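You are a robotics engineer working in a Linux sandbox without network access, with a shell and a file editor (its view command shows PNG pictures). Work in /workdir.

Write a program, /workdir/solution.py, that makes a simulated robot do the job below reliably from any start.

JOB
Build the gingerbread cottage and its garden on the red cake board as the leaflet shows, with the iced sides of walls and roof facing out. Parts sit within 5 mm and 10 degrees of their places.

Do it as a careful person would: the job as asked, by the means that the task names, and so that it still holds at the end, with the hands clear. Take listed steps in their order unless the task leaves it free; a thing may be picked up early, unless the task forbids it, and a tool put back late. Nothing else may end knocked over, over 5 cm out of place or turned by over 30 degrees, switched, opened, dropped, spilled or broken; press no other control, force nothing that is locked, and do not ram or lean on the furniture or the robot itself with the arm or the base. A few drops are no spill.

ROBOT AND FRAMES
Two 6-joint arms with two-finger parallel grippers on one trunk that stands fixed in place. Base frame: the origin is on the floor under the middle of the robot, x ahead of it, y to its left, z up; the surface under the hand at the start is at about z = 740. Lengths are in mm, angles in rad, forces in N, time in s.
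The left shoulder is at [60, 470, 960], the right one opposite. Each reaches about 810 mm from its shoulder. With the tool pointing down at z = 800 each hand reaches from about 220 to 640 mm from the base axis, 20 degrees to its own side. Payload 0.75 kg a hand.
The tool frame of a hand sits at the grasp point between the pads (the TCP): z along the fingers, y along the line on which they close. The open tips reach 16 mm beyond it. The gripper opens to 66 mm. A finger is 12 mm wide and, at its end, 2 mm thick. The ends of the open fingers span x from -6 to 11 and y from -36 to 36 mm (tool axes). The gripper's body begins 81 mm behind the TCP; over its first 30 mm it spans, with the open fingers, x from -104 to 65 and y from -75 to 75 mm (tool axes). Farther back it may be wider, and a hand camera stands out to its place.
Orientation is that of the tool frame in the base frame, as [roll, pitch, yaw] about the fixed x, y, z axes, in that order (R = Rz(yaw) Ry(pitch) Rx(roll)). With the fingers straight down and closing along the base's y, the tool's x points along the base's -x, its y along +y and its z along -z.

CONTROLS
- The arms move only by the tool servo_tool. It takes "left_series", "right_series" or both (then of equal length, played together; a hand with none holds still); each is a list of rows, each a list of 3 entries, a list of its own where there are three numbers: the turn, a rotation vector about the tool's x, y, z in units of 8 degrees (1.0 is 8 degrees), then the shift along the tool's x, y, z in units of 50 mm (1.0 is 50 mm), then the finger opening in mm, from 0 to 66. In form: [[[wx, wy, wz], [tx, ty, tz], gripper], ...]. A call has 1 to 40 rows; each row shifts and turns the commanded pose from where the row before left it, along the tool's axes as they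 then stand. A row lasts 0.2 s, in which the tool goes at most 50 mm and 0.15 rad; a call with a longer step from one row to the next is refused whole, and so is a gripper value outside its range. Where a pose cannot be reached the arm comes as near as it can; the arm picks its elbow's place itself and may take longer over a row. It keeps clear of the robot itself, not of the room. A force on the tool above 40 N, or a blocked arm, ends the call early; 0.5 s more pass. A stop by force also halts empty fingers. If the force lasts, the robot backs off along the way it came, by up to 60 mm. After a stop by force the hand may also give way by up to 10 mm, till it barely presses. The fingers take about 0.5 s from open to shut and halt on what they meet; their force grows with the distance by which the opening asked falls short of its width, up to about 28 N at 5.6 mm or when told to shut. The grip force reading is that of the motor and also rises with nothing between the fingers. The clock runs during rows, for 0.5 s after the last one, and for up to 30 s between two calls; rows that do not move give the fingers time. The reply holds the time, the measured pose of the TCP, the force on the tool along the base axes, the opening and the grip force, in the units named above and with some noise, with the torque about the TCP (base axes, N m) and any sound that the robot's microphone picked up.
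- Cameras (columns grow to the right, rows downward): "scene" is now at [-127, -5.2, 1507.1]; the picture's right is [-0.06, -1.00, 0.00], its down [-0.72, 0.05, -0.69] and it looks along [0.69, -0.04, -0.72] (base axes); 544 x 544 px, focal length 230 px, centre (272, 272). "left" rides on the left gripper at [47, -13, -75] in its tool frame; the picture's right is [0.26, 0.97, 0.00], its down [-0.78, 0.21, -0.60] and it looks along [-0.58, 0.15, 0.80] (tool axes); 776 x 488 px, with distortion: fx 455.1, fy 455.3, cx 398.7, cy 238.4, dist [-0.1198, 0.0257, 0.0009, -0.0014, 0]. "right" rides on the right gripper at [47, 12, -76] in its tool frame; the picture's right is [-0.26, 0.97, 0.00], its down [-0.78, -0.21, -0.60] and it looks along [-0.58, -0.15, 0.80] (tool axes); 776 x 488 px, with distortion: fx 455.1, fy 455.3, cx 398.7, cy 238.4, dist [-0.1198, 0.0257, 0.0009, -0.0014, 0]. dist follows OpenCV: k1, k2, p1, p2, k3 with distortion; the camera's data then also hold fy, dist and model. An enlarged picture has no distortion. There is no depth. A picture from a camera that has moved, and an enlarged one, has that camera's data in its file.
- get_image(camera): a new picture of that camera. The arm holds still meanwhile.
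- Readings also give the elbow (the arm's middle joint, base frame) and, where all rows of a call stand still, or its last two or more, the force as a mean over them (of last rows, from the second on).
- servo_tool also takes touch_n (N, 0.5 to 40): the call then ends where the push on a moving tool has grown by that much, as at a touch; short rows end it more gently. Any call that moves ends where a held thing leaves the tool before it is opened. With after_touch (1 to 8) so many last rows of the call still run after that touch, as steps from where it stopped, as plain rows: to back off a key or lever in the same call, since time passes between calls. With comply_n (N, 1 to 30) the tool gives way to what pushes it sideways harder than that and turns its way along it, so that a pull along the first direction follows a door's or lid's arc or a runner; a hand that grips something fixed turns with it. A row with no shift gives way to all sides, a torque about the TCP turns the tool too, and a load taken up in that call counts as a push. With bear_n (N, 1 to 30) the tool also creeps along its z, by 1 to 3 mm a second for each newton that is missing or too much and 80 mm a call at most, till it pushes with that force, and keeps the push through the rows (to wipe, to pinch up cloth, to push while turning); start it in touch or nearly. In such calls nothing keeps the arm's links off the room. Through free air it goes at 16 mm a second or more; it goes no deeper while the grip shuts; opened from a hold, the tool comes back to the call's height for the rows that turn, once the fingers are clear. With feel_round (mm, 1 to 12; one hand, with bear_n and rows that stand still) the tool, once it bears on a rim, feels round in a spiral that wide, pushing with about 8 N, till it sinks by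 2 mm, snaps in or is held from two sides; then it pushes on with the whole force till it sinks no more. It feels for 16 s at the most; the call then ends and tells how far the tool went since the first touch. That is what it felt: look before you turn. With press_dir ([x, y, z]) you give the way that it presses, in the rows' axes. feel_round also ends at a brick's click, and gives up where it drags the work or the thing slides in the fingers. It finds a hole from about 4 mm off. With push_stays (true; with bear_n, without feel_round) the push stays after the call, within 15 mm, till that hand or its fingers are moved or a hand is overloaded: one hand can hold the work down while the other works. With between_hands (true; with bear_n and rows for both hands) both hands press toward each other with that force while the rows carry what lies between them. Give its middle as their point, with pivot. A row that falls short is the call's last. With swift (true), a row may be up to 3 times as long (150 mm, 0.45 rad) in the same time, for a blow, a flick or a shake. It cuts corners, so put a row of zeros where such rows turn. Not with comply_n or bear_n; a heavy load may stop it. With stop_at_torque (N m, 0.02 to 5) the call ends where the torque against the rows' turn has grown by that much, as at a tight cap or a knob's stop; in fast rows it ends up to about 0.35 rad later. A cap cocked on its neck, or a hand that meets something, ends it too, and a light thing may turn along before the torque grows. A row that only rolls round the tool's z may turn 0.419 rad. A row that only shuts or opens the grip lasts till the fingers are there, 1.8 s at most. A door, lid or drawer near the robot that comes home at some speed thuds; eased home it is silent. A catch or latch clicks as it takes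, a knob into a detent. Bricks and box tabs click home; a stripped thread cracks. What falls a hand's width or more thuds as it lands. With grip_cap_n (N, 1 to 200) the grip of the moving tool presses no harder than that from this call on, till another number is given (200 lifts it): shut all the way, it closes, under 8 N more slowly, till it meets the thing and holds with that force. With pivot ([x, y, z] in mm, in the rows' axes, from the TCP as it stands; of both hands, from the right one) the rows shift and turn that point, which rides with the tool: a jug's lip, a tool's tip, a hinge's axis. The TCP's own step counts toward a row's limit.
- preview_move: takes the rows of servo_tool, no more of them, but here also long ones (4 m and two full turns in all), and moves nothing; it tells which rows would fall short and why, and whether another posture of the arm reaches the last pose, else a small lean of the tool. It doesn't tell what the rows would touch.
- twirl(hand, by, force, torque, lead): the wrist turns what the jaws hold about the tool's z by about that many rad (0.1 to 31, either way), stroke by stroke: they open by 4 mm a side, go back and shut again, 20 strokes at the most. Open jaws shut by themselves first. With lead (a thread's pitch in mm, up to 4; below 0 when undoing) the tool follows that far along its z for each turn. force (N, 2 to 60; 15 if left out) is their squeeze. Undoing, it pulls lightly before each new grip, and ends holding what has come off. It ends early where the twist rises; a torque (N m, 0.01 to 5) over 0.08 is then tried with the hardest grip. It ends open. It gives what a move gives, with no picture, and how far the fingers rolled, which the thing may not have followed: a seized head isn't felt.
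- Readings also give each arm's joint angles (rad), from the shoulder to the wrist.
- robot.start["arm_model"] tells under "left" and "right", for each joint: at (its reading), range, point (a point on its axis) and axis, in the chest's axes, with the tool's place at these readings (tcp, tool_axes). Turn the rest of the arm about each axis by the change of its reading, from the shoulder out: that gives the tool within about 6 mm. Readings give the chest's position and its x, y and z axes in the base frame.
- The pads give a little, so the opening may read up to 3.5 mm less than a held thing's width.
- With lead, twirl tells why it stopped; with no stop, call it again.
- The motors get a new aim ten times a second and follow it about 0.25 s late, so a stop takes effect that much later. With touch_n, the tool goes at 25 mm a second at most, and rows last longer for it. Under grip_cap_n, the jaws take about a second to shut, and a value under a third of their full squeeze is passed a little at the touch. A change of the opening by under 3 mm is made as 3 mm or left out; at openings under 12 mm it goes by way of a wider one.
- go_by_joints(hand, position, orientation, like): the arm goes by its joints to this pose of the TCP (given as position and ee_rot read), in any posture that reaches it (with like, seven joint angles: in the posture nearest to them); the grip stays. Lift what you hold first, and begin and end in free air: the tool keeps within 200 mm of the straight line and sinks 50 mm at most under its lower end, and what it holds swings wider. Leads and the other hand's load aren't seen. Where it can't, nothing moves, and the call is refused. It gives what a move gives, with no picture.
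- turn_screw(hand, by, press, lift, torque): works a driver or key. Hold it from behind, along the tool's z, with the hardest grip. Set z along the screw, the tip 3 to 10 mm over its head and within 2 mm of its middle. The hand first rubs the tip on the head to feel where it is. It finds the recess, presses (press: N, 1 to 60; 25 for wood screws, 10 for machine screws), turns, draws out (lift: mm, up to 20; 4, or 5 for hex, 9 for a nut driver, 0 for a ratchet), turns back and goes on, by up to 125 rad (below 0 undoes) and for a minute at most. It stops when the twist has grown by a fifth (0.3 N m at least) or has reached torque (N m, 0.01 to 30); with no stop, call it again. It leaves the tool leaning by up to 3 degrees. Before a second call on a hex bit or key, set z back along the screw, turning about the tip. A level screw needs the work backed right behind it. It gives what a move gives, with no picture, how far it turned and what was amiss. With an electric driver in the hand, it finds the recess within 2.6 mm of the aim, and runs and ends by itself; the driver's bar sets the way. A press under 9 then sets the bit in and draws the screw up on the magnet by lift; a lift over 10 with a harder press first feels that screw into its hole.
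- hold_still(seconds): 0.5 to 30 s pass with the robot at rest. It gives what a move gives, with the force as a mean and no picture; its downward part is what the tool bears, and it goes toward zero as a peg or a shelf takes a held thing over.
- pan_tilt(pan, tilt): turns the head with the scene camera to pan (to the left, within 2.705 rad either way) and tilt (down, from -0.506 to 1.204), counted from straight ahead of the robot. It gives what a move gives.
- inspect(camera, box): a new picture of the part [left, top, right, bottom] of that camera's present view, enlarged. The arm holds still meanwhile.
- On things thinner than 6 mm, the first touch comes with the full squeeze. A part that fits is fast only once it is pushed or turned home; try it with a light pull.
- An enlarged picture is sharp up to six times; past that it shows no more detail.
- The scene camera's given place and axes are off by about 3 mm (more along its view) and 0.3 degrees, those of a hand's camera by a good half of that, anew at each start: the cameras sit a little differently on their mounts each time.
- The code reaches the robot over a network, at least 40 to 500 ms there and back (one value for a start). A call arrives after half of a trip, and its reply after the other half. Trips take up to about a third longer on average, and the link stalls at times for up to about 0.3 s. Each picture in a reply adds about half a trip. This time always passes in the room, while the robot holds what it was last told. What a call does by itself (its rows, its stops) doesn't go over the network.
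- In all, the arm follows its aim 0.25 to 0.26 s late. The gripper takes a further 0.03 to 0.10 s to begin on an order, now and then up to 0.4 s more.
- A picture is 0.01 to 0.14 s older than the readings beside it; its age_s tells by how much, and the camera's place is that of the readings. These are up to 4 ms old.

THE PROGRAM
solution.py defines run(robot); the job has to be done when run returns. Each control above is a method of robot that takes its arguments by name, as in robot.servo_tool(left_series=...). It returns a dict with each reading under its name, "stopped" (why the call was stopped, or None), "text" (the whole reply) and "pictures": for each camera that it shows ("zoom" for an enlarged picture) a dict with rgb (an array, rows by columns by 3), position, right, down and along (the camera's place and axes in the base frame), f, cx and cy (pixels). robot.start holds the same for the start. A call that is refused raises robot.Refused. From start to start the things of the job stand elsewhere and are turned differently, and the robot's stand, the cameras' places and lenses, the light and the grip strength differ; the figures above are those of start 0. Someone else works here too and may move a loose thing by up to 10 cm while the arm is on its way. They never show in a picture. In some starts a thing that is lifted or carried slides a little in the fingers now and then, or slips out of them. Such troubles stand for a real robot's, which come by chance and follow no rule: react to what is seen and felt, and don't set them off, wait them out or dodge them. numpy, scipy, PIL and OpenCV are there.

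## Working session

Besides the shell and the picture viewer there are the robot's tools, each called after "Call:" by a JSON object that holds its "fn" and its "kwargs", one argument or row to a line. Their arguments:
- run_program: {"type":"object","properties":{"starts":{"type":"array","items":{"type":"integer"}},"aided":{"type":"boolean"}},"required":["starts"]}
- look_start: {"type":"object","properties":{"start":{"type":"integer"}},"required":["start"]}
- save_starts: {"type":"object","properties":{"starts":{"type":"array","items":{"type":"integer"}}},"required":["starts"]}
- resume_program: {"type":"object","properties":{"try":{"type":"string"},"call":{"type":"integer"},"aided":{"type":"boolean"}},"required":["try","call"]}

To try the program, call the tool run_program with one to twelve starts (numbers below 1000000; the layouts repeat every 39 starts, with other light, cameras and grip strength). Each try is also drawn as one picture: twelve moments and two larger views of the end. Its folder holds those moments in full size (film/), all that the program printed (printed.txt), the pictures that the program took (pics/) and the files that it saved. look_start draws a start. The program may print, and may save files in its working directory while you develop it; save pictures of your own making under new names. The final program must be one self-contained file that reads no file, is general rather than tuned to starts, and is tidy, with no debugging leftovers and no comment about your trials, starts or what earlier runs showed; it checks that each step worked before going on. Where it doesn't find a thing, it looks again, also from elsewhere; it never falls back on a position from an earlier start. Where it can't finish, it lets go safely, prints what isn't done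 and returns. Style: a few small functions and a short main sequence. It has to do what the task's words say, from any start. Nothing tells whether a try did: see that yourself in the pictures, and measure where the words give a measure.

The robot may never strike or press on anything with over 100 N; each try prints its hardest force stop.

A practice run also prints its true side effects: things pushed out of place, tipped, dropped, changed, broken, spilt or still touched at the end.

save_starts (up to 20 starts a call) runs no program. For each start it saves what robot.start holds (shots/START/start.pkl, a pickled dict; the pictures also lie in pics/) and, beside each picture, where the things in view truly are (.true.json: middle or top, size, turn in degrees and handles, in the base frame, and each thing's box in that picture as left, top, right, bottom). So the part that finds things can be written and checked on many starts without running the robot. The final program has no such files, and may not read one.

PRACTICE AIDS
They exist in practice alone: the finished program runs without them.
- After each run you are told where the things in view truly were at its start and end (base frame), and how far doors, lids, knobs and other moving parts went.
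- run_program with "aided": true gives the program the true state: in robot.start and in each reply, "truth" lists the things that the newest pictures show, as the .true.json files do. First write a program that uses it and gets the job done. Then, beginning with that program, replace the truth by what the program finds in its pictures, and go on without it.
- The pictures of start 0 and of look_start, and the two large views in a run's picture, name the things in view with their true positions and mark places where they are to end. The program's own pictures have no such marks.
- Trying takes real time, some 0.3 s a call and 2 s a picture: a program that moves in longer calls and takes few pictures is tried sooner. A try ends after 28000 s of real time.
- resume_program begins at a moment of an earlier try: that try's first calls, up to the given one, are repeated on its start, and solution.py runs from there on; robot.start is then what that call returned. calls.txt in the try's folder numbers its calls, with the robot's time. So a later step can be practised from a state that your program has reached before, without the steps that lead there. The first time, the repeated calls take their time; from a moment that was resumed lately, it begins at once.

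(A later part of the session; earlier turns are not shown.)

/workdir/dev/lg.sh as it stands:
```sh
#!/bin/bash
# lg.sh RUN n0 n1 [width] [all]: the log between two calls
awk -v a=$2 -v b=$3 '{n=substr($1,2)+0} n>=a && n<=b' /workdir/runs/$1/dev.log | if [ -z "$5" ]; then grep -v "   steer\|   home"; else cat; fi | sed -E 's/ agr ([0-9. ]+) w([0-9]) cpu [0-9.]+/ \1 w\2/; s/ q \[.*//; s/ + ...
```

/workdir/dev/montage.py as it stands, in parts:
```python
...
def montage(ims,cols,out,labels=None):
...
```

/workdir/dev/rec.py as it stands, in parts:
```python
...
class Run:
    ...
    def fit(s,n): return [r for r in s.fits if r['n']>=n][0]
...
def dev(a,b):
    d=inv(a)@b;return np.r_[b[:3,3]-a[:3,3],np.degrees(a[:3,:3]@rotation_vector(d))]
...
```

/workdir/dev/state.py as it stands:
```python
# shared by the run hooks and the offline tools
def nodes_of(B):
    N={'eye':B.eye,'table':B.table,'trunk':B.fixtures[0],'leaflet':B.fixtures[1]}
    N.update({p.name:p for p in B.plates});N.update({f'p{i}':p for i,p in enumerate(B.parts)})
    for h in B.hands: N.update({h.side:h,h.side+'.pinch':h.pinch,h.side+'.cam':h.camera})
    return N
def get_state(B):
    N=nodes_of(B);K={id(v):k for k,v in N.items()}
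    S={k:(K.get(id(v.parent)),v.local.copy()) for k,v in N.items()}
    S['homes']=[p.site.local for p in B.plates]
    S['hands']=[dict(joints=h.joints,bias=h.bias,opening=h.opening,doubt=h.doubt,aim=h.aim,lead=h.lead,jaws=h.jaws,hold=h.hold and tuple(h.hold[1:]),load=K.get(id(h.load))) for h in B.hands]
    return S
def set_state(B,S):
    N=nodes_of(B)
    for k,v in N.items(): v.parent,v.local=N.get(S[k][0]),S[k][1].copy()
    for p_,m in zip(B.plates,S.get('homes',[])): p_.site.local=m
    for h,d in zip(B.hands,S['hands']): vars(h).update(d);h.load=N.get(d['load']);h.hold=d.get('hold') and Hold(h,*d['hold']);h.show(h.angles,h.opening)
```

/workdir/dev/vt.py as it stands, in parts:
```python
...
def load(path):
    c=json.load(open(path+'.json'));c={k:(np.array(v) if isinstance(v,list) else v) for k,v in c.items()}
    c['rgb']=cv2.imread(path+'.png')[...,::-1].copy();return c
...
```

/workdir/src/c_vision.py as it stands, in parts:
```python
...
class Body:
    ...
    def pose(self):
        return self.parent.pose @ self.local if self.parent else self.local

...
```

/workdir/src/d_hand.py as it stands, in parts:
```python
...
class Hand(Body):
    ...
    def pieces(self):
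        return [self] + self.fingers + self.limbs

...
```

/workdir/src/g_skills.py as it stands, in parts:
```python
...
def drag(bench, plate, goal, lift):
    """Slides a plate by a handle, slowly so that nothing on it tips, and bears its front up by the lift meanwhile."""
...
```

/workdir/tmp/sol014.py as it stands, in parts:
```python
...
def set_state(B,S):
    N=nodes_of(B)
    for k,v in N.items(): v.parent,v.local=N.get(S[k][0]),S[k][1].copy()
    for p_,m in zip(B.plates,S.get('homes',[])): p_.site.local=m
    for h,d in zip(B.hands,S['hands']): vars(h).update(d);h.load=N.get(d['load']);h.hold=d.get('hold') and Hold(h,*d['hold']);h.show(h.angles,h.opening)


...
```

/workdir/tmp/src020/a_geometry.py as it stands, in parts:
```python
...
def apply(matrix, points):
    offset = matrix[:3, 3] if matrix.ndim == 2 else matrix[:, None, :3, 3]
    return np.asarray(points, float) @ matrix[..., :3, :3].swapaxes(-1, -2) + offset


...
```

```bash
cd /workdir; cat > dev/endpics.py <<'EOF'
# endpics.py RUNPREFIX [half]: the board in the last head picture that shows it, for each start
import sys;sys.path.insert(0,'/workdir/dev')
from rec import *
ims=[];labs=[];half=float(sys.argv[2]) if len(sys.argv)>2 else 70
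for d in sorted(glob.glob(f'/workdir/runs/{sys.argv[1]}_*')):
    R=Run(d.split('/')[-1]+'/') if False else None
    import os
    fs=sorted(glob.glob(d+'/pics/*_zoom.png'),key=lambda f:int(f.split('/')[-1].split('_')[0]))
    fs=[f for f in fs[-6:] if cv2.imread(f).shape[1]==544][-1:]
    for f in fs:
        im=cv2.imread(f);ims.append(im[92:452,92:452]);labs.append(d.split('_')[-1])
montage(ims,4,'/workdir/tmp/a.png',labs)
EOF
python dev/endpics.py 021
```

```text
(no output)
```

View /workdir/tmp/a.png

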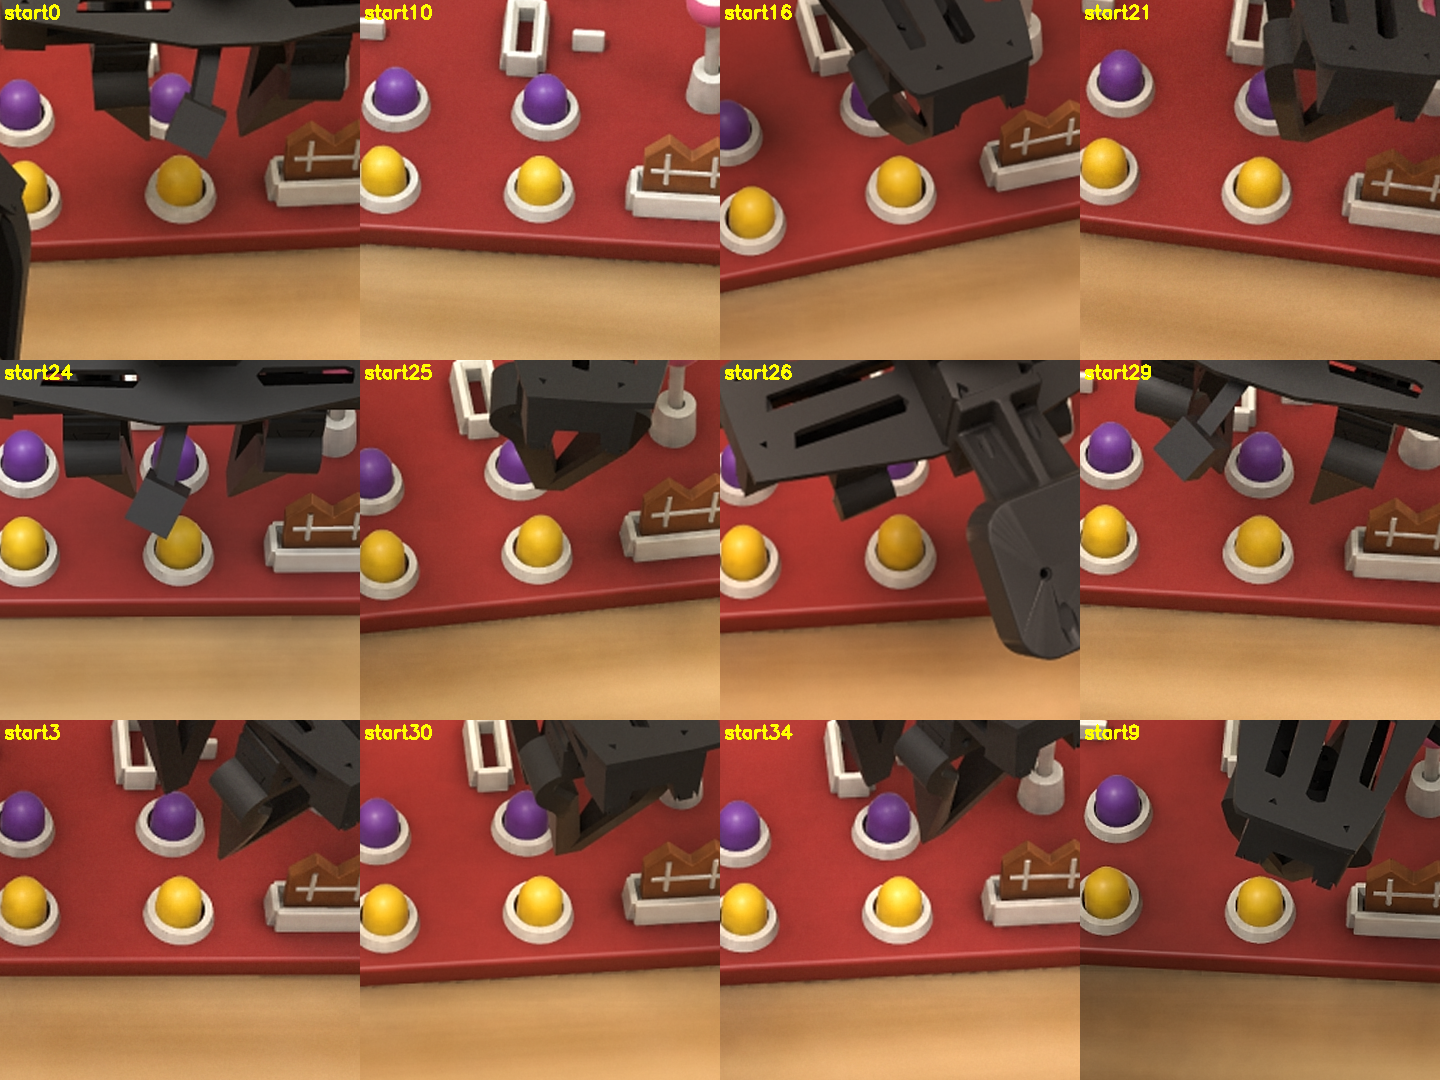

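```bash
cd /workdir; dev/lg.sh 021_start9 156 190 200 all | grep -v misfit | head -40; python dev/rec.py 021_start9 post 3 0.7 167 174
```

```text
156 fit tree sup 0.81 0.85 0.68 w1 moved [-0. 0. -0.1 -0. 0.1 -0.3] right [0.2 -0. 0. -0. -0. 0. ] est-true [-1.2 1.3 -0.1] tilt 0
157 shut right 4.7
158 steer right [0. 0. 45. -0. -0. 0.] left [0.8 0.4 -1.2 -0.1 0.3 -0. ] calls 1
160 fit tree sup 0.77 0.88 0.65 w1 moved [-1. 0.8 0.9 1.1 0.1 -0.4] right [-0.7 0.8 -0.6 -0. -0.1 0. ] right.pinch [-1.3 0.3 -0.5 0.3 -1.2 0.4] est-true [-2.1 0.9 0.2] tilt 0
160 plan tree right cost 4.4 pad [7.6 0.3 24.3] w 6 -> pad [-3.4 0. 41.4] cpu 1.0
160 hand_over tree
161 travel right to [390.9 80.3 849.2] z [9. 2. -5.] left [2.5 -4.7 -4.8 -1.4 0.5 0.6]
163 fit tree sup 0.76 0.95 0.84 w1 moved [4.4 -3.4 1.4 -0.3 1. -0.1] right [3.1 -3.2 2.5 -0.2 1. 0. ] right.pinch [0.4 -0.1 1.5 0.1 0.2 -0.1] est-true [0.2 1.1 0.3] tilt 54
164 travel left to [415.4 151.7 872.3] z [-0. -9. -4.] left [-4.1 -2. 4.4 -0.2 0.7 -1. ]
167 fit tree sup 0.73 0.96 0.90 0.85 w1 moved [-0.3 -0.3 0. -0.1 0.1 -0.2] left [-0.3 0.1 0.1 0.2 0.2 0.2] right [-0.4 -0.2 0. -0. 0. -0. ] right.pinch [0.1 -0.1 0. 0. 0.2 0. ] est-true [-0.8 1.1 0.3]
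168 steer left [3. -28.2 -17.8 0. -0.7 0.6] left [-1.5 -2.3 -2.6 -0. 0.2 -0.3] calls 1
171 home left left [-0.1 -0.3 0.3 -0.9 0.3 -0.4] calls 4
174 fit tree sup 0.77 0.93 0.90 0.87 w1 moved [0.2 -0.1 -0.1 0.2 0. -0. ] left [-0. 0.3 0.1 -0. -0.1 -0. ] right [0.2 -0.1 -0.4 0.1 0.1 -0. ] right.pinch [-0.1 -0.2 -0.1 0. -0.1 0.1] est-true [-0.6 0.
175 steer left [-0.8 -19.9 -9.3 1. -0.2 0.4] left [1.1 3.2 0.5 -0.2 0.1 0.3] calls 1
177 home left left [0.3 -0.8 -0.4 0.1 -0.2 0.5] calls 3
180 fit tree sup 0.81 0.92 0.89 0.85 w1 moved [0.5 0. -0.2 -0. -0. -0.2] left [-0.2 0.5 0.2 -0. 0. -0.2] right [0.3 0.1 -0.2 0.1 0. 0. ] right.pinch [0.1 -0.1 0.1 0.2 0.2 0. ] est-true [0. 0.5 -0.7] t
182 shut left 4.4
182 let_go right
184 steer right [-47.2 -8.3 26.9 0. -0. -0. ] left [-1.2 0.5 2.6 0.1 -0.1 0. ] calls 1
186 fit tree sup 0.78 0.95 0.83 w1 moved [0.9 0.1 -0.6 0.7 0.4 -0.6] left [0.3 -0.1 -0.3 0. -0.1 0.1] left.pinch [-0.7 -0.1 -0.2 -1. 0.4 -0.2] est-true [-0.7 0.9 -0.2] tilt 54
186 plan tree left cost 0.6 pad [2.7 0.1 41.6] w 6 cpu 0.0
187 travel right to [300. -470. 1010.] z [-0. -0. -10.] left [1.1 4.3 1.9 0.9 -0.9 0.4]
187 ease_in tree left site
188 travel left to [450. 163. 844.4] z [-0. 5. -9.] left [0.5 2.9 -5.1 0.3 0.3 0.5]
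190 travel right to [544.2 -93.5 947.1] z [2. 6. -8.] left [0.4 -4. -1.1 -0.9 0.5 -0.3]
```

View /workdir/tmp/a.png

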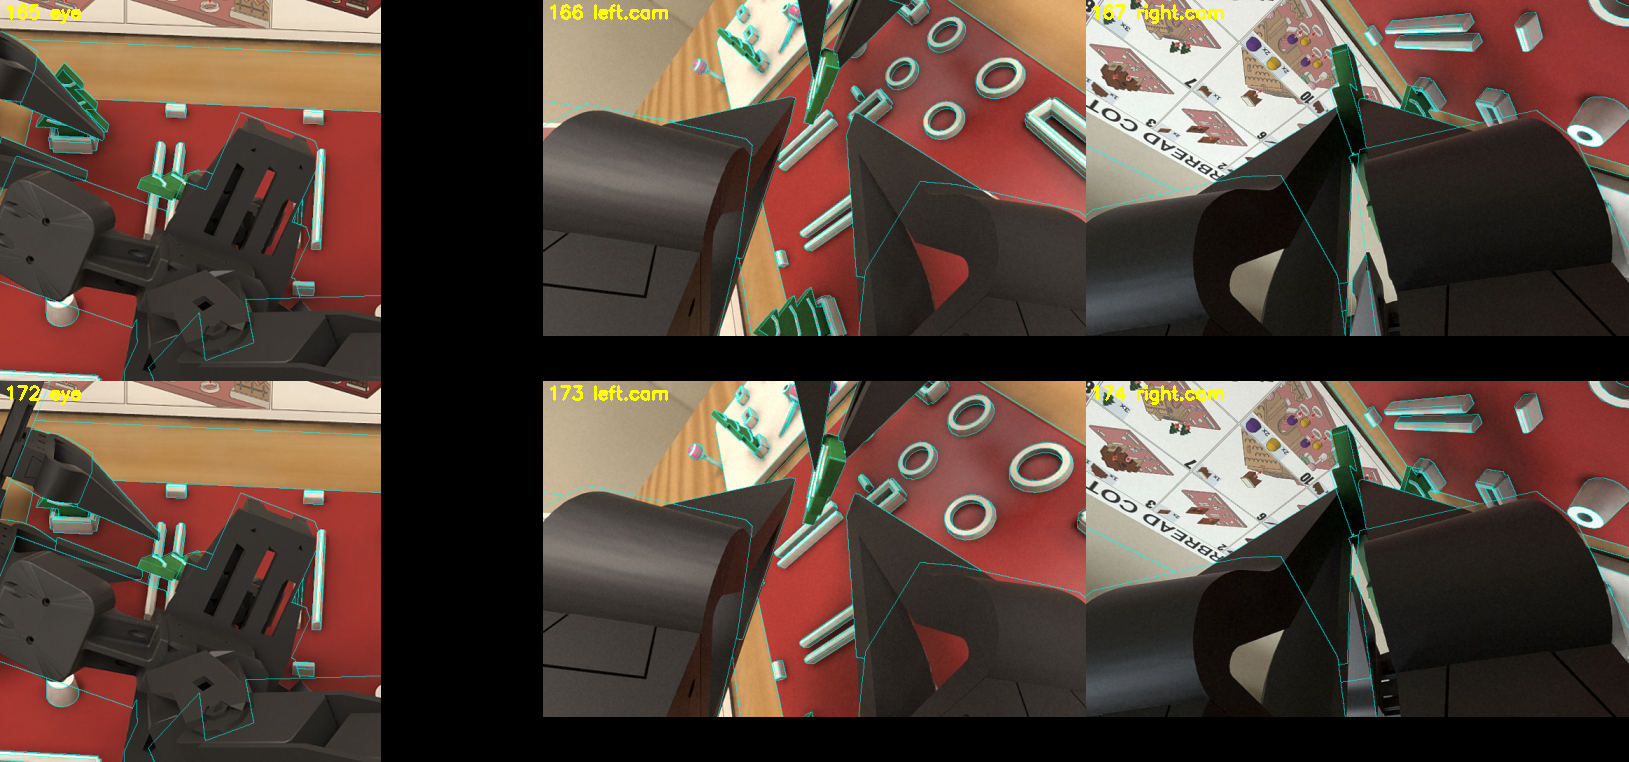

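```bash
cd /workdir; sed -n '/^def finger_shapes/,/^def leaflet/p;/^def palm_shape/,/^$/p' src/b_shapes.py | head -60; python - <<'EOF'
import sys;sys.path.insert(0,'dev')
from rec import *
R=Run('021_start9');B=R.B
for n in (167,174,180):
    r=R.fit(n);set_state(B,r['post']);h=B.hands[0]
    for k in (5,):
        roof=B.parts[k];T=cKDTree(roof.points)
        print(n,roof.centre,[(b.name,round(T.query(b.points)[0].min(),1)) for b in h.pieces()])
        loc=apply(inv(h.pose),roof.points);d=cKDTree(h.shape.cloud).query(loc)[0];print('nearest roof point in tool frame',loc[d.argmin()],'tool x',h.pose[:3,0])
EOF
python - <<'EOF'
import sys,pickle,numpy as np
f=open('/workdir/runs/021_start9/dev.pkl','rb')
while True:
    try: r=pickle.load(f)
    except EOFError: break
    if r['kind']=='call' and 163<r['n']<180: print(r['n'],r['r']['left_position'],r['r']['left_ft_force'],r['r']['left_elbow'])
EOF
```

```text
def finger_shapes(sign):
    """The wedge and the root of the finger on the tool's +y or -y side, with its pad at y = 0."""
    wedge = loft([level(rectangle(-20.5, 17.7, 5.3, 22.9), -32.2), level(rectangle(-1.9, 7.9, -0.1, 1.7), 16)], DARK)
    outline = mirrored([(18, -70), (28, -53), (27.5, -46.3), (24.7, -42), (17, -32.2)])
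    root = moved(UPRIGHT, prism(outline, -26, -6.8, DARK))
    return [Shape([([face[::sign] * (1, sign, 1)], DARK) for (face,), _ in faces]) for faces in (wedge, root)]


def palm_shape(side):
def palm_shape(side):
    """The gripper's rail, motor, cameras and wrist."""
    """The gripper's rail, motor, cameras and wrist."""
    lens = -13 if side == 'left' else 13
    lens = -13 if side == 'left' else 13
    return Shape(box(-20, 20, -75, 75, -95, -70, DARK) + box(-34, 32, -35, 35, -94, -80, DARK)
    return Shape(box(-20, 20, -75, 75, -95, -70, DARK) + box(-34, 32, -35, 35, -94, -80, DARK)
                 + box(-38, 15, -17, 17, -165, -93, DARK) + box(-114, -38, -22, 22, -134, -92, DARK)
                 + box(-38, 15, -17, 17, -165, -93, DARK) + box(-114, -38, -22, 22, -134, -92, DARK)
                 + box(30, 64, lens - 9, lens + 9, -91, -77, DARK) + box(-22, 22, -28, 28, -220, -135, DARK), grain=6)
                 + box(30, 64, lens - 9, lens + 9, -91, -77, DARK) + box(-22, 22, -28, 28, -220, -135, DARK), grain=6)
167 [397.6 330.8 797.8] [('left', np.float64(4.2)), ('finger', np.float64(71.9)), ('finger', np.float64(43.1)), ('finger', np.float64(108.1)), ('finger', np.float64(93.9)), ('limb', np.float64(269.8)), ('limb', np.float64(81.5))]
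nearest roof point in tool frame [-23.9  75.6 -91.5] tool x [-0.9 -0.2  0.5]
174 [397.6 330.8 797.8] [('left', np.float64(26.4)), ('finger', np.float64(100.0)), ('finger', np.float64(64.4)), ('finger', np.float64(127.3)), ('finger', np.float64(103.7)), ('limb', np.float64(263.3)), ('limb', np.float64(62.8))]
nearest roof point in tool frame [ -22.4   83.2 -120. ] tool x [-0.9 -0.2  0.5]
180 [397.6 330.8 797.8] [('left', np.float64(42.4)), ('finger', np.float64(119.6)), ('finger', np.float64(83.9)), ('finger', np.float64(144.3)), ('finger', np.float64(117.2)), ('limb', np.float64(260.9)), ('limb', np.float64(57.1))]
nearest roof point in tool frame [ -24.    70.3 -147.3] tool x [-0.9 -0.2  0.5]
164 [423.1, 154.6, 881.3] [-3.3, 2.0, 2.5] [248.0, 403.0, 1192.0]
168 [425.2, 124.5, 860.5] [-3.6, 1.4, 2.6] [259.1, 382.0, 1175.1]
169 [426.6, 124.9, 861.9] [2.0, -2.4, 0.6] [259.0, 382.9, 1175.0]
170 [426.3, 127.1, 862.1] [-1.4, -2.1, -0.9] [259.1, 383.9, 1174.9]
171 [426.7, 126.5, 863.3] [-1.3, 0.9, -0.3] [259.1, 383.9, 1174.9]
175 [427.1, 110.0, 854.3] [-4.5, 2.8, 2.6] [261.1, 373.1, 1168.9]
176 [425.5, 106.3, 852.8] [0.3, -0.2, -0.7] [260.1, 370.8, 1168.9]
177 [426.2, 106.0, 853.4] [0.3, -0.8, -1.4] [260.1, 370.8, 1168.9]
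```

```bash
cd /workdir; cat > tmp/dr.py <<'EOF'
import sys,pickle,numpy as np,glob,re
np.set_printoptions(precision=1,suppress=True,linewidth=200)
for d in sorted(glob.glob('runs/021_*')):
    marks=[]
    for l in open(d+'/dev.log'):
        m=re.match(r'\[(\d+) \d+s\] (TRIAL.*|drag.*)',l)
        if m: marks.append((int(m[1]),m[2]))
    f=open(d+'/dev.pkl','rb');C=[]
    while True:
        try: r=pickle.load(f)
        except EOFError: break
        if r['kind']=='call': C.append(r)
    for n,what in marks:
        if not re.search(sys.argv[1],what): continue
        cs=[c for c in C if c['n']>n][:45];k=[i for i,c in enumerate(cs) if c['side'] and 40<c['r'][{'l':'left','r':'right'}[c['side'][0]]+'_opening']<47]
        if not k: continue
        side={'l':'left','r':'right'}[cs[k[0]]['side'][0]];p0=np.array(cs[k[0]]['r'][side+'_position']);o=[]
        for c in cs[k[0]+1:]:
            r=c['r'];dp=np.array(r[side+'_position'])-p0
            if r[side+'_opening']>50: break
            o.append(f"{dp[0]:.0f}/{dp[2]:.1f}"+('!' if r['stopped'] else ''))
        print(d[9:],what,f'x{p0[0]:.0f} o{cs[k[0]]["r"][side+"_opening"]}',' '.join(o))
EOF
python tmp/dr.py "drag|pull .(2, 30, 0|6)"
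```

```text
start0 drag board x474 o43.7 -11/1.1 -28/2.8 -44/3.4 -61/3.0 -82/2.0 -100/0.9 -118/0.7 -132/0.3 -151/-0.3 -152/-0.3 -152/-0.1
start0 TRIAL pull (2, 30, 0) x439 o43.7 -19/2.3 -30/1.5!
start0 TRIAL pull (6, 25, 0) x440 o43.9 -14/1.1 -44/2.6 -64/3.3 -89/3.3 -112/2.8 -114/1.3 -114/1.4
start0 drag board x327 o43.7 2/-1.4 22/-1.3 44/-0.2 57/0.0 73/0.2 92/0.2 104/0.4 120/-0.7 137/-0.5 149/0.1 151/-0.2 151/-0.1
start10 drag board x477 o44.0 -6/0.7 -23/1.8 -39/3.2 -70/0.9!
start10 drag board x430 o43.8 -6/0.6 -22/1.8 -35/2.9 -50/3.1 -66/2.9 -80/2.3 -99/1.4 -100/1.4 -100/1.3
start10 TRIAL pull (2, 30, 0) x434 o43.7 -16/1.0 -62/3.5!
start10 drag board x389 o44.2 2/0.0 21/-0.3 38/0.0 59/-0.3 72/0.2 88/0.4 102/0.1 102/0.1
start16 TRIAL pull (6, 25, 0) x452 o43.8 -15/0.5 -36/1.6 -59/2.4 -84/2.3 -105/2.1 -106/2.0 -106/2.0
start16 TRIAL pull (2, 30, 0) x458 o43.8 -19/1.6 -46/3.1 -77/2.8 -109/1.9 -110/1.2 -110/0.4
start16 drag board x425 o43.8 -6/0.3 -21/1.8 -34/2.4 -56/2.7 -61/2.6 -78/2.3 -94/1.6 -95/-0.3 -95/-0.3
start21 TRIAL pull (6, 25, 0) x449 o43.9 -11/0.4 -36/1.6 -59/2.4 -80/3.1 -111/2.9 -111/0.4 -111/0.3
start21 TRIAL pull (2, 30, 0) x447 o43.6 -14/0.9 -43/3.3 -70/3.1 -101/2.8 -101/2.7 -101/2.4
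start24 drag board x380 o43.6 -2/0.1 -16/1.3 -25/2.4 -30/2.7 -30/2.5
start24 TRIAL pull (6, 25, 0) x472 o43.9 -8/0.6 -30/1.5 -55/2.1 -80/2.7 -101/2.7 -122/2.9 -128/1.2 -128/1.2
start24 TRIAL pull (2, 30, 0) x468 o43.9 -10/0.8 -36/3.3 -67/2.0!
start24 drag board x428 o43.6 -2/-0.4 -15/0.8 -31/2.0 -41/2.1 -42/2.1 -42/1.7
start25 drag board x427 o43.7 -7/0.5 -21/1.9 -36/2.5 -49/2.2 -64/2.1 -74/1.8 -93/1.0 -93/0.1 -93/0.1
start25 TRIAL pull (6, 25, 0) x426 o43.7 -15/0.6 -39/2.2 -64/2.6 -88/2.7 -88/2.6 -88/2.4
start25 TRIAL pull (2, 30, 0) x433 o43.7 -15/1.5 -44/3.2 -69/3.1 -95/2.7 -96/1.5 -96/1.3
start25 drag board x338 o43.7 1/0.2 26/-0.4 40/-0.1 57/0.0 79/0.2 89/-0.1 92/0.1 92/0.2
start26 drag board x423 o43.9 -7/0.5 -21/1.4 -33/2.2 -53/3.0 -69/3.3 -90/2.6 -90/0.3 -90/0.1
start26 TRIAL pull (6, 25, 0) x417 o44.0 -10/0.4 -32/0.4 -56/0.7 -80/1.4 -83/1.2 -83/0.9
start26 drag board x398 o44.0 2/0.0 13/-0.1 20/-0.2 21/-0.2 21/0.0
start29 drag board x426 o43.6 -7/0.4 -22/2.2 -35/3.0 -50/3.3 -64/3.1 -81/2.6 -95/1.7 -98/1.4 -98/1.3
start29 drag board x344 o43.8 2/-0.2 19/-0.6 33/-0.8 55/-0.6 68/0.2 83/0.7 83/0.7 83/0.8
start3 drag board x380 o43.9 -2/0.1 -13/1.0 -22/1.7 -32/2.1 -34/2.2 -34/2.3
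start3 TRIAL pull (2, 30, 0) x463 o43.9 -16/1.6 -41/2.9 -69/2.1 -96/2.0 -120/1.8 -121/1.4 -121/1.2
start3 TRIAL pull (6, 25, 0) x452 o43.9 -10/1.1 -38/2.1 -57/2.7 -88/2.3 -106/1.8 -107/1.8 -107/1.5
start3 drag board x345 o43.9 1/0.1 11/0.2 28/0.4 44/0.4 44/0.3
start30 drag board x427 o43.7 -8/0.8 -24/1.9 -39/2.8 -52/3.5 -70/3.0 -88/1.9 -88/1.0 -88/0.9
start30 TRIAL pull (6, 25, 0) x427 o44.0 -12/1.0 -39/1.7 -62/3.0 -87/3.1 -88/1.3 -87/1.1
start30 drag board x339 o43.7 1/0.2 22/-0.2 41/-0.5 62/-0.2 70/0.1 86/0.2 97/-0.2 97/-0.2
start34 drag board x479 o43.6 -7/0.6 -30/2.3!
start34 drag board x465 o43.6 -7/0.5 -24/2.5 -38/3.1 -58/3.3 -71/2.9 -90/1.7 -107/0.6 -122/0.5 -123/0.2 -123/-0.1
start34 drag board x394 o43.6 3/-0.2 21/-0.7 37/-0.5 54/-0.2 71/0.1 85/0.2 86/0.2 86/0.3
start9 TRIAL pull (2, 30, 0) x450 o43.7 -19/1.8 -50/3.8 -80/3.4 -112/3.2 -112/1.0 -112/0.7
start9 TRIAL pull (6, 25, 0) x446 o43.7 -16/0.7 -36/1.9 -62/3.4!
start9 drag board x395 o43.7 -4/0.5 -20/2.1 -37/3.1 -46/2.9 -67/2.9 -69/2.0 -68/2.0
```

```bash
cd /workdir; cat dev/seg.sh; for a in "21 17" "30 11" "30 13" "29 13" "10 17" "0 18"; do set -- $a; echo "#### $a"; dev/seg.sh 021_start$1 $2 | grep -E "plan|SETBACK|identify|shut|=====|!!|relaxed" | cut -c1-170; done
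```

```text
#!/bin/bash
# seg.sh RUN PART [width]: the log of one part, without the moves
awk -v k=$2 'BEGIN{p=(k==0)} p; $3=="=====" && $4==k-1 {p=1} $3=="=====" && $4==k {exit}' /workdir/runs/$1/dev.log | grep -v "   steer\|   home" | sed -E 's/ agr ([0-9. ]+) w([0-9]) cpu [0-9.]+/ \1 w\2/; s/ q \[.*//; s/ +/ /g; s/\[ /[/g' | cut -c1-${3:-150}
#### 21 17
[717 1102s] shut left 43.6
[718 1102s] TILT shut [(522, -43, 0), (451, 173, 0), (522, 172, 0), (333, -33, 0), (333, 161, 0)]
[751 1185s] shut left 43.6
[752 1185s] TILT shut [(643, -46, 0), (578, 173, 0), (648, 171, 0), (456, -29, 0), (461, 164, 0)]
[753 1193s] !! ['stopped in row 27 (left hand): the held thing left the tool; the commanded pose is now the measured one']
[774 1228s] shut left 43.6
[775 1228s] TILT shut [(635, -42, 0), (567, 176, 0), (637, 174, 0), (447, -27, 0), (450, 166, 0)]
[800 1271s] shut left 43.9
[801 1271s] TILT shut [(641, -43, 0), (569, 173, 0), (639, 173, 0), (453, -32, 0), (452, 161, 0)]
[836 1325s] shut left 43.6
[837 1325s] TILT shut [(529, -50, 0), (458, 166, 0), (529, 165, 0), (340, -39, 0), (340, 154, 0)]
[844 1340s] !! ['stopped in row 13 (left hand): the held thing left the tool; the commanded pose is now the measured one']
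[864 1378s] shut left 43.9
[865 1378s] TILT shut [(558, -49, 0), (490, 167, 0), (560, 166, 0), (371, -37, 0), (371, 156, 0)]
[899 1434s] shut left 43.6
[900 1434s] TILT shut [(534, -40, 0), (462, 175, 0), (532, 176, 0), (346, -31, 0), (344, 162, 0)]
[923 1483s] shut left 43.6
[924 1483s] TILT shut [(632, -56, 0), (567, 163, 0), (637, 161, 0), (445, -39, 0), (449, 154, 0)]
[925 1491s] !! ['stopped in row 30 (left hand): the held thing left the tool; the commanded pose is now the measured one']
[949 1531s] shut left 43.6
[950 1531s] TILT shut [(575, -40, 0), (498, 173, 0), (569, 175, 0), (387, -36, 0), (381, 158, 0)]
[980 1591s] shut left 43.6
[981 1591s] TILT shut [(636, -49, 0), (570, 169, 0), (639, 168, 0), (449, -34, 0), (452, 159, 0)]
[1003 1631s] plan yellow gumdrop right cost 0.7 pad [-0. 0. 9.] w 17.5 STOPOVER [308. -304. 760.5] [0.5 -0.9 -0. ] cpu 22.3
[1018 1677s] shut right 15.5
[1021 1679s] plan yellow gumdrop right cost 0.4 pad [-0.7 -0. 8.1] w 17.5 STOPOVER [308.3 -303.5 760.5] [0.5 -0.9 -0. ] cpu 23.2
[1046 1731s] plan yellow gumdrop right cost 1.1 pad [0. 0. 11.5] w 17.5 cpu 3.3
[1064 1763s] shut right 15.8
[1067 1766s] plan yellow gumdrop right cost 0.3 pad [-0.2 0.1 9.2] w 17.5 STOPOVER [313.7 -312.9 751.5] [-0. -0. 1.] cpu 22.6
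[1100 1830s] plan yellow gumdrop right cost 0.8 pad [-0. 0. 11.5] w 17.5 cpu 6.7
[1112 1858s] shut right 15.5
[1115 1860s] plan yellow gumdrop right cost 1.6 pad [0.2 -0.1 9.4] w 17.5 cpu 0.0
[1126 1880s] !! ['right hand out of reach, approached as far as the arm can: row 3 (row 3: joint 2 at its end (1 is at the shoulder); short by 7.0 mm 
[1127 1882s] SETBACK ease_in the right arm fell short
[1127 1882s] SETBACK the right arm fell short
[1131 1887s] identify yellow gumdrop True at [338.1 88.7 781. ] tilt 4 on pinch cpu 15.2 est-true [-9.9 -69.3 11. ] tilt 0 gingerbread fence
[1131 1887s] plan yellow gumdrop right cost 0.6 pad [0.4 -0.4 9.7] w 17.5 cpu 0.0
[1159 1943s] ===== 17 yellow gumdrop 312s [-0.1 0.3 0.5 -1.2 -2. -2.4]
#### 30 11
#### 30 13
[633 950s] plan fence right cost 1.2 pad [0.5 -0. 24.3] w 6 cpu 6.4
[649 980s] shut right 4.9
[652 983s] plan fence right cost 0.0 pad [1.2 -0.1 23.7] w 6 cpu 0.1
[687 1023s] plan fence right cost 1.1 pad [-0.5 0. 24.3] w 6 cpu 7.2
[703 1062s] shut right 4.6
[706 1065s] plan fence right cost 0.0 pad [-1.3 0.1 23.6] w 6 cpu 0.1
[741 1108s] ===== 13 fence 173s [0.9 0.5 -0.1 -0.4 -2.3 -0.1]
#### 29 13
[500 931s] plan fence right cost 1.2 pad [0.5 -0. 24.3] w 6 cpu 6.1
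[516 966s] shut right 4.8
[519 969s] plan fence right cost 0.0 pad [-0.6 -0.4 23.9] w 6 cpu 0.0
[552 1021s] plan fence left cost 1.1 pad [-4.4 0. 14.6] w 6 cpu 8.9
[565 1060s] shut left 4.2
[568 1063s] plan fence left cost 0.4 pad [-4. -0.4 14.2] w 6 cpu 0.1
[602 1107s] ===== 13 fence 176s [-0.1 0.4 0.1 -0.3 1.2 -0.9]
#### 10 17
[756 1097s] shut left 43.7
[757 1097s] TILT shut [(522, -44, 0), (451, 172, 0), (521, 172, 0), (333, -33, 0), (334, 161, 0)]
[764 1109s] !! ['stopped in row 10 (left hand): the held thing left the tool; the commanded pose is now the measured one']
[783 1142s] shut left 43.7
[784 1142s] TILT shut [(546, -46, 0), (476, 170, 0), (546, 170, 0), (358, -35, 0), (359, 160, 0)]
[823 1197s] shut left 43.7
[824 1197s] TILT shut [(524, -38, 0), (452, 178, 0), (522, 178, 0), (336, -29, 0), (335, 166, 0)]
[852 1248s] shut left 43.7
[853 1248s] TILT shut [(631, -52, 0), (563, 166, 0), (633, 165, 0), (444, -38, 0), (445, 155, 0)]
[854 1252s] !! ['stopped in row 16 (left hand): the held thing left the tool; the commanded pose is now the measured one']
[879 1288s] shut left 43.7
[880 1288s] TILT shut [(614, -41, 8), (537, 175, 0), (608, 175, 0), (421, -31, 0), (420, 163, 0)]
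[907 1334s] shut left 43.7
[908 1334s] TILT shut [(629, -51, 9), (555, 166, 0), (625, 165, 0), (436, -38, 0), (437, 156, 0)]
[911 1344s] !! ['stopped in row 21 (left hand): the held thing left the tool; the commanded pose is now the measured one']
[919 1355s] SETBACK no way to bring the tree to its place
[926 1369s] identify tree True at [595.7 -33. 788.3] tilt 9 on board cpu 5.2 est-true [7.7 6. 0.3] tilt 9 tree cookie
[926 1369s] SETBACK no way to bring the tree to its place
[933 1390s] identify tree True at [596.2 -32.9 788.3] tilt 9 on board cpu 4.8 est-true [8.2 6.1 0.3] tilt 9 tree cookie
[933 1390s] SETBACK no way to bring the tree to its place
[940 1411s] identify tree True at [595.7 -33. 788.3] tilt 9 on board cpu 5.0 est-true [7.7 6. 0.3] tilt 9 tree cookie
[940 1411s] SETBACK no way to bring the tree to its place
[947 1430s] identify tree True at [595.9 -33. 788.3] tilt 9 on board cpu 4.6 est-true [7.9 6. 0.3] tilt 9 tree cookie
[947 1430s] SETBACK no way to bring the tree to its place
[954 1450s] identify tree True at [596.5 -33. 788.3] tilt 9 on board cpu 4.7 est-true [8.5 6. 0.3] tilt 9 tree cookie
[954 1450s] SETBACK no way to bring the tree to its place
[961 1471s] identify tree True at [596. -33.1 788.3] tilt 9 on board cpu 4.1 est-true [8. 5.9 0.3] tilt 9 tree cookie
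[961 1471s] SETBACK no way to bring the tree to its place
[968 1493s] identify tree True at [596. -33. 788.3] tilt 9 on board cpu 4.6 est-true [8. 6. 0.3] tilt 9 tree cookie
[968 1493s] SETBACK no way to bring the tree to its place
[975 1514s] identify tree True at [596.2 -32.9 788.3] tilt 9 on board cpu 5.1 est-true [8.2 6.1 0.3] tilt 9 tree cookie
[975 1514s] SETBACK no way to bring the tree to its place
[982 1536s] identify tree True at [596. -33. 788.3] tilt 8 on board cpu 4.6 est-true [8. 6. 0.3] tilt 9 tree cookie
[982 1536s] SETBACK no way to bring the tree to its place
[989 1560s] identify tree True at [595.3 -32.9 788.3] tilt 8 on board cpu 4.5 est-true [7.3 6.1 0.3] tilt 9 tree cookie
[989 1560s] SETBACK no way to bring the tree to its place
[1009 1599s] shut left 44.2
[1022 1636s] plan yellow gumdrop right cost 3.1 pad [0. 0. 11.5] w 17.5 cpu 1.4
[1036 1655s] shut right 15.4
[1039 1657s] plan yellow gumdrop right cost 1.8 pad [-0.6 -0.4 11.8] w 17.5 cpu 0.0
[1045 1672s] SETBACK ease_in too far for the right arm
[1045 1672s] SETBACK too far for the right arm
[1050 1684s] identify yellow gumdrop True at [510.4 102.1 794.4] tilt 16 on pinch cpu 15.9 est-true [-25.6 -3.9 32.4] tilt 0 gumdrop
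[1050 1684s] plan yellow gumdrop right cost 0.3 pad [0.6 -2.6 9.4] w 17.5 STOPOVER [453.5 -309.2 751.6] [-0. 0. 1.] cpu 24.4
[1085 1760s] plan yellow gumdrop right cost 2.0 pad [0. 0. 11.5] w 17.5 cpu 5.7
[1107 1792s] shut right 15.4
[1110 1795s] plan yellow gumdrop right cost 1.7 pad [-0.6 -1. 12.8] w 17.5 cpu 0.0
[1143 1836s] ===== 17 yellow gumdrop 200s [-0.2 0.8 0.1 -0. -2.1 1.1]
#### 0 18
[1066 1777s] plan yellow gumdrop right cost 0.5 pad [0. 0. 11.5] w 17.5 cpu 6.4
[1070 1793s] SETBACK pick_up the yellow gumdrop is not where it was thought to be
[1070 1793s] SETBACK the yellow gumdrop is not where it was thought to be
[1078 1807s] identify yellow gumdrop True at [623.1 -402.5 762.6] tilt 4 on tray cpu 10.1 est-true [-48.9 -218.5 -25.4] tilt 0 tree cookie
[1078 1807s] plan yellow gumdrop right cost 0.6 pad [-0. -0. 11.5] w 17.5 cpu 5.5
[1096 1850s] shut right 15.0
[1099 1853s] plan yellow gumdrop right cost 0.3 pad [-1. -0. 12.6] w 17.5 cpu 0.1
[1167 1922s] ===== 18 yellow gumdrop 159s [-0.1 0.3 -0.1 -1.3 -1.3 -0.5]
```

```bash
cd /workdir; dev/lg.sh 021_start30 660 690 190 | tail -14; dev/lg.sh 021_start29 535 552 190 | tail -9; grep "identify yellow" runs/021_start0/dev.log | cut -c1-150;  dev/lg.sh 021_start0 1060 1078 190
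```

```text
673 fit fence sup 0.75 0.79 0.80 0.71 w1 moved [0.1 -0.1 0.6 -0.1 -0.2 -0.1] left [-0. 0. -0.1 0. 0. 0. ] right [0.4 0.1 0.3 0.1 -0.1 -0.1] right.pinch [-0.2 -0.4 -0.3 -0.2 -0.1 -0. ] est-tr
673 misfit h 17.1 max 17.1 aside 1.0
673 misfit h 17.1 max 17.1 aside 1.0
677 fit fence sup 0.70 0.77 0.78 0.70 w1 moved [0. 0. -1.6 1.6 -0.7 0.3] left [-0.1 -0.1 0.3 0.1 -0. -0.1] right [-0.4 -0.4 -0. -0.1 0.1 0.2] right.pinch [0.2 0.3 1.6 -0.8 1.7 -0.1] est-true
677 misfit h 6.4 max 7.5 aside 3.0
681 fit fence sup 0.51 0.76 0.73 0.67 w1 moved [0.7 2.4 -5.8 -1. -0.2 0.7] left [0. -0.1 0.3 0. -0. 0. ] right [0.1 -0.2 0.2 -0.1 -0. 0.3] right.pinch [2.8 0.7 6. -0.2 -0.9 -0.4] est-true [1
681 misfit h -4.9 max -4.3 aside 2.1
681 let_go right
686 fit fence sup 0.73 0.82 0.73 0.73 w1 moved [-0.3 -1.4 7. 9.2 -4.4 -0.1] left [0.1 -0.2 -0.5 -0. 0. -0. ] right [0.7 0.5 -0.1 -0. -0. -0.2] est-true [1.8 -1.5 -1.3] tilt 8
687 fit fence sup 0.93 0.83 w1 moved [-0.5 -0.3 0. -0.4 2.3 -0.3] est-true [1.3 -1.8 -1.3] tilt 8
687 plan fence right cost 1.1 pad [-0.5 0. 24.3] w 6 cpu 7.2
688 travel left to [300. 470. 1010.] z [-0. -0. -10.] left [2.7 1.4 -1.1 -0. -0. -0.3]
688 pick_up fence
689 travel right to [343.4 4. 845.4] z [0. 1. -10.] left [-1.5 -0.7 -4.9 -0.6 0.4 -0. ]
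538 misfit h 6.3 max 7.0 aside 2.5
542 fit fence sup 0.62 0.74 0.75 0.75 w1 moved [0.6 0.4 -0.2 6.3 0.1 0.2] left [0.1 -0.1 0.2 0. -0. -0. ] right [0.1 0.2 0.2 -0. -0. 0. ] right.pinch [0.5 -0.5 0.3 -0.3 -6.4 -0.1] est-true [
542 misfit h 1.8 max 4.9 aside 3.0
546 fit fence sup 0.61 0.66 0.74 0.76 w1 moved [0.5 0.2 -0. 4.5 0.2 0.4] left [-0.1 -0. 0.1 0. 0. -0. ] right [0. 0.3 -0.2 -0. -0.1 0.1] right.pinch [0.5 -0.5 -0.3 -0.4 -4.5 -0.2] est-true [
546 misfit h 0.7 max 2.8 aside 2.2
546 let_go right
551 fit fence sup 0.77 0.82 0.77 0.87 w1 moved [-1.2 -0.3 2.5 2. 2.3 0.3] left [0.4 0.5 -0.2 -0. 0. -0. ] right [0.2 0.5 -0.1 0.1 -0.2 -0.1] est-true [6.6 -2.9 -0.2] tilt 7
552 fit fence sup 0.91 0.80 w1 moved [-0.2 -0.3 0. 0.2 0.1 -0.3] est-true [6.4 -3.1 -0.2] tilt 7
552 plan fence left cost 1.1 pad [-4.4 0. 14.6] w 6 cpu 8.9
[54 121s] identify yellow gumdrop True at [ 499.  -477.5  762.3] tilt 2 on tray cpu 6.8 est-true [-16.  -52.5  -7.7] tilt 0 gingerbread fence
[59 143s] identify yellow gumdrop True at [ 563.8 -436.8  762.2] tilt 1 on tray cpu 8.7 est-true [ 48.8 -11.8  -7.8] tilt 0 gingerbread fence
[1078 1807s] identify yellow gumdrop True at [ 623.1 -402.5  762.6] tilt 4 on tray cpu 10.1 est-true [ -48.9 -218.5  -25.4] tilt 0 tree cookie
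1060 fit yellow gumdrop sup 0.00 0.74 w1 moved [-0.4 -0.4 -0. 0. -0. -0.2] est-true [22.5 -267.1 -20.7] tilt 0
1061 travel left to [300. 470. 1010.] z [-0. -0. -10.] left [2.1 -1.6 -3. -0.8 -0.3 -0.5]
1062 travel right to [300. -470. 1010.] z [-0. -0. -10.] left [-0.2 0.9 1.2 1.2 -0.5 0.5]
1063 fit board sup 0.92 0.91 w1 moved [0. 0.1 0. -0. -0. -0.1] 
1063 plate board at [591.7 -74.2] off home [3.4 9.6 -0.4 -0.1 0.1 -0.2]
1064 fit rack sup 0.72 0.92 w1 moved [-0. 0. 0. 0. 0. 0.] 
1064 plate rack at [578.2 214.3] off home [-0. 0.1 0. -0. 0. 0. ]
1065 fit tray sup 0.85 0.90 w1 moved [0.3 0.3 0. -0. 0. 0.1] 
1065 plate tray at [578.2 -373.8] off home [-0. 0.1 0.1 -0. -0.2 0.1]
1066 fit yellow gumdrop sup 0.92 0.87 w1 moved [0.1 -0.2 0. -0. 0.1 -0. ] est-true [23. -267. -20.7] tilt 0
1066 misfit h 0.5 max 0.6 aside 341.5
1066 plan yellow gumdrop right cost 0.5 pad [0. 0. 11.5] w 17.5 cpu 6.4
1066 pick_up yellow gumdrop
1067 travel right to [565.3 -440.8 830.7] z [-0. 0. -10.] left [-4.1 4. -4.3 0.1 0.8 0.6]
1069 fit yellow gumdrop sup 0.00 0.75 0.77 w1 moved [0.2 0.1 -0. 0. 0. 0.1] right [-2.1 10.6 -0.2 -0.5 -0.6 -0.1] est-true [23.2 -266.9 -20.7] tilt 0
1070 SETBACK pick_up the yellow gumdrop is not where it was thought to be
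1070 SETBACK the yellow gumdrop is not where it was thought to be
1071 travel right to [300. -470. 1010.] z [-0. -0. -10.] left [1.3 -5.5 4.2 -0.2 -1.1 -1.3]
1072 fit board sup 0.92 0.92 w1 moved [-0. -0. 0. -0. -0. -0.] 
1072 plate board at [591.7 -74.2] off home [3.4 9.6 -0.4 -0.1 0.1 -0.2]
1073 fit rack sup 0.72 0.92 w1 moved [0. 0. -0. -0. 0. 0.] 
1073 plate rack at [578.2 214.3] off home [0. 0.1 0. -0. 0. 0. ]
1074 fit tray sup 0.88 0.85 w1 moved [0. -0.1 0. 0. -0. -0.1] 
1074 plate tray at [578. -373.8] off home [-0.1 0.1 0.1 -0. -0.2 0.1]
1076 travel right to [576.5 -589.1 901.8] z [4. 9. -2.] left [-4.5 17.2 -10. 1. 1.3 2.9]
1078 fit board sup 0.60 0.89 0.72 w1 moved [0. 0. 0. -0. -0. 0.] right [7.8 6.2 0.7 -0. 1. -2. ] 
1078 identify yellow gumdrop True at [623.1 -402.5 762.6] tilt 4 on tray cpu 10.1 est-true [-48.9 -218.5 -25.4] tilt 0 tree cookie
1078 misfit h 0.6 max 1.1 aside 327.5
1078 plan yellow gumdrop right cost 0.6 pad [-0. -0. 11.5] w 17.5 cpu 5.5
1078 pick_up yellow gumdrop
```

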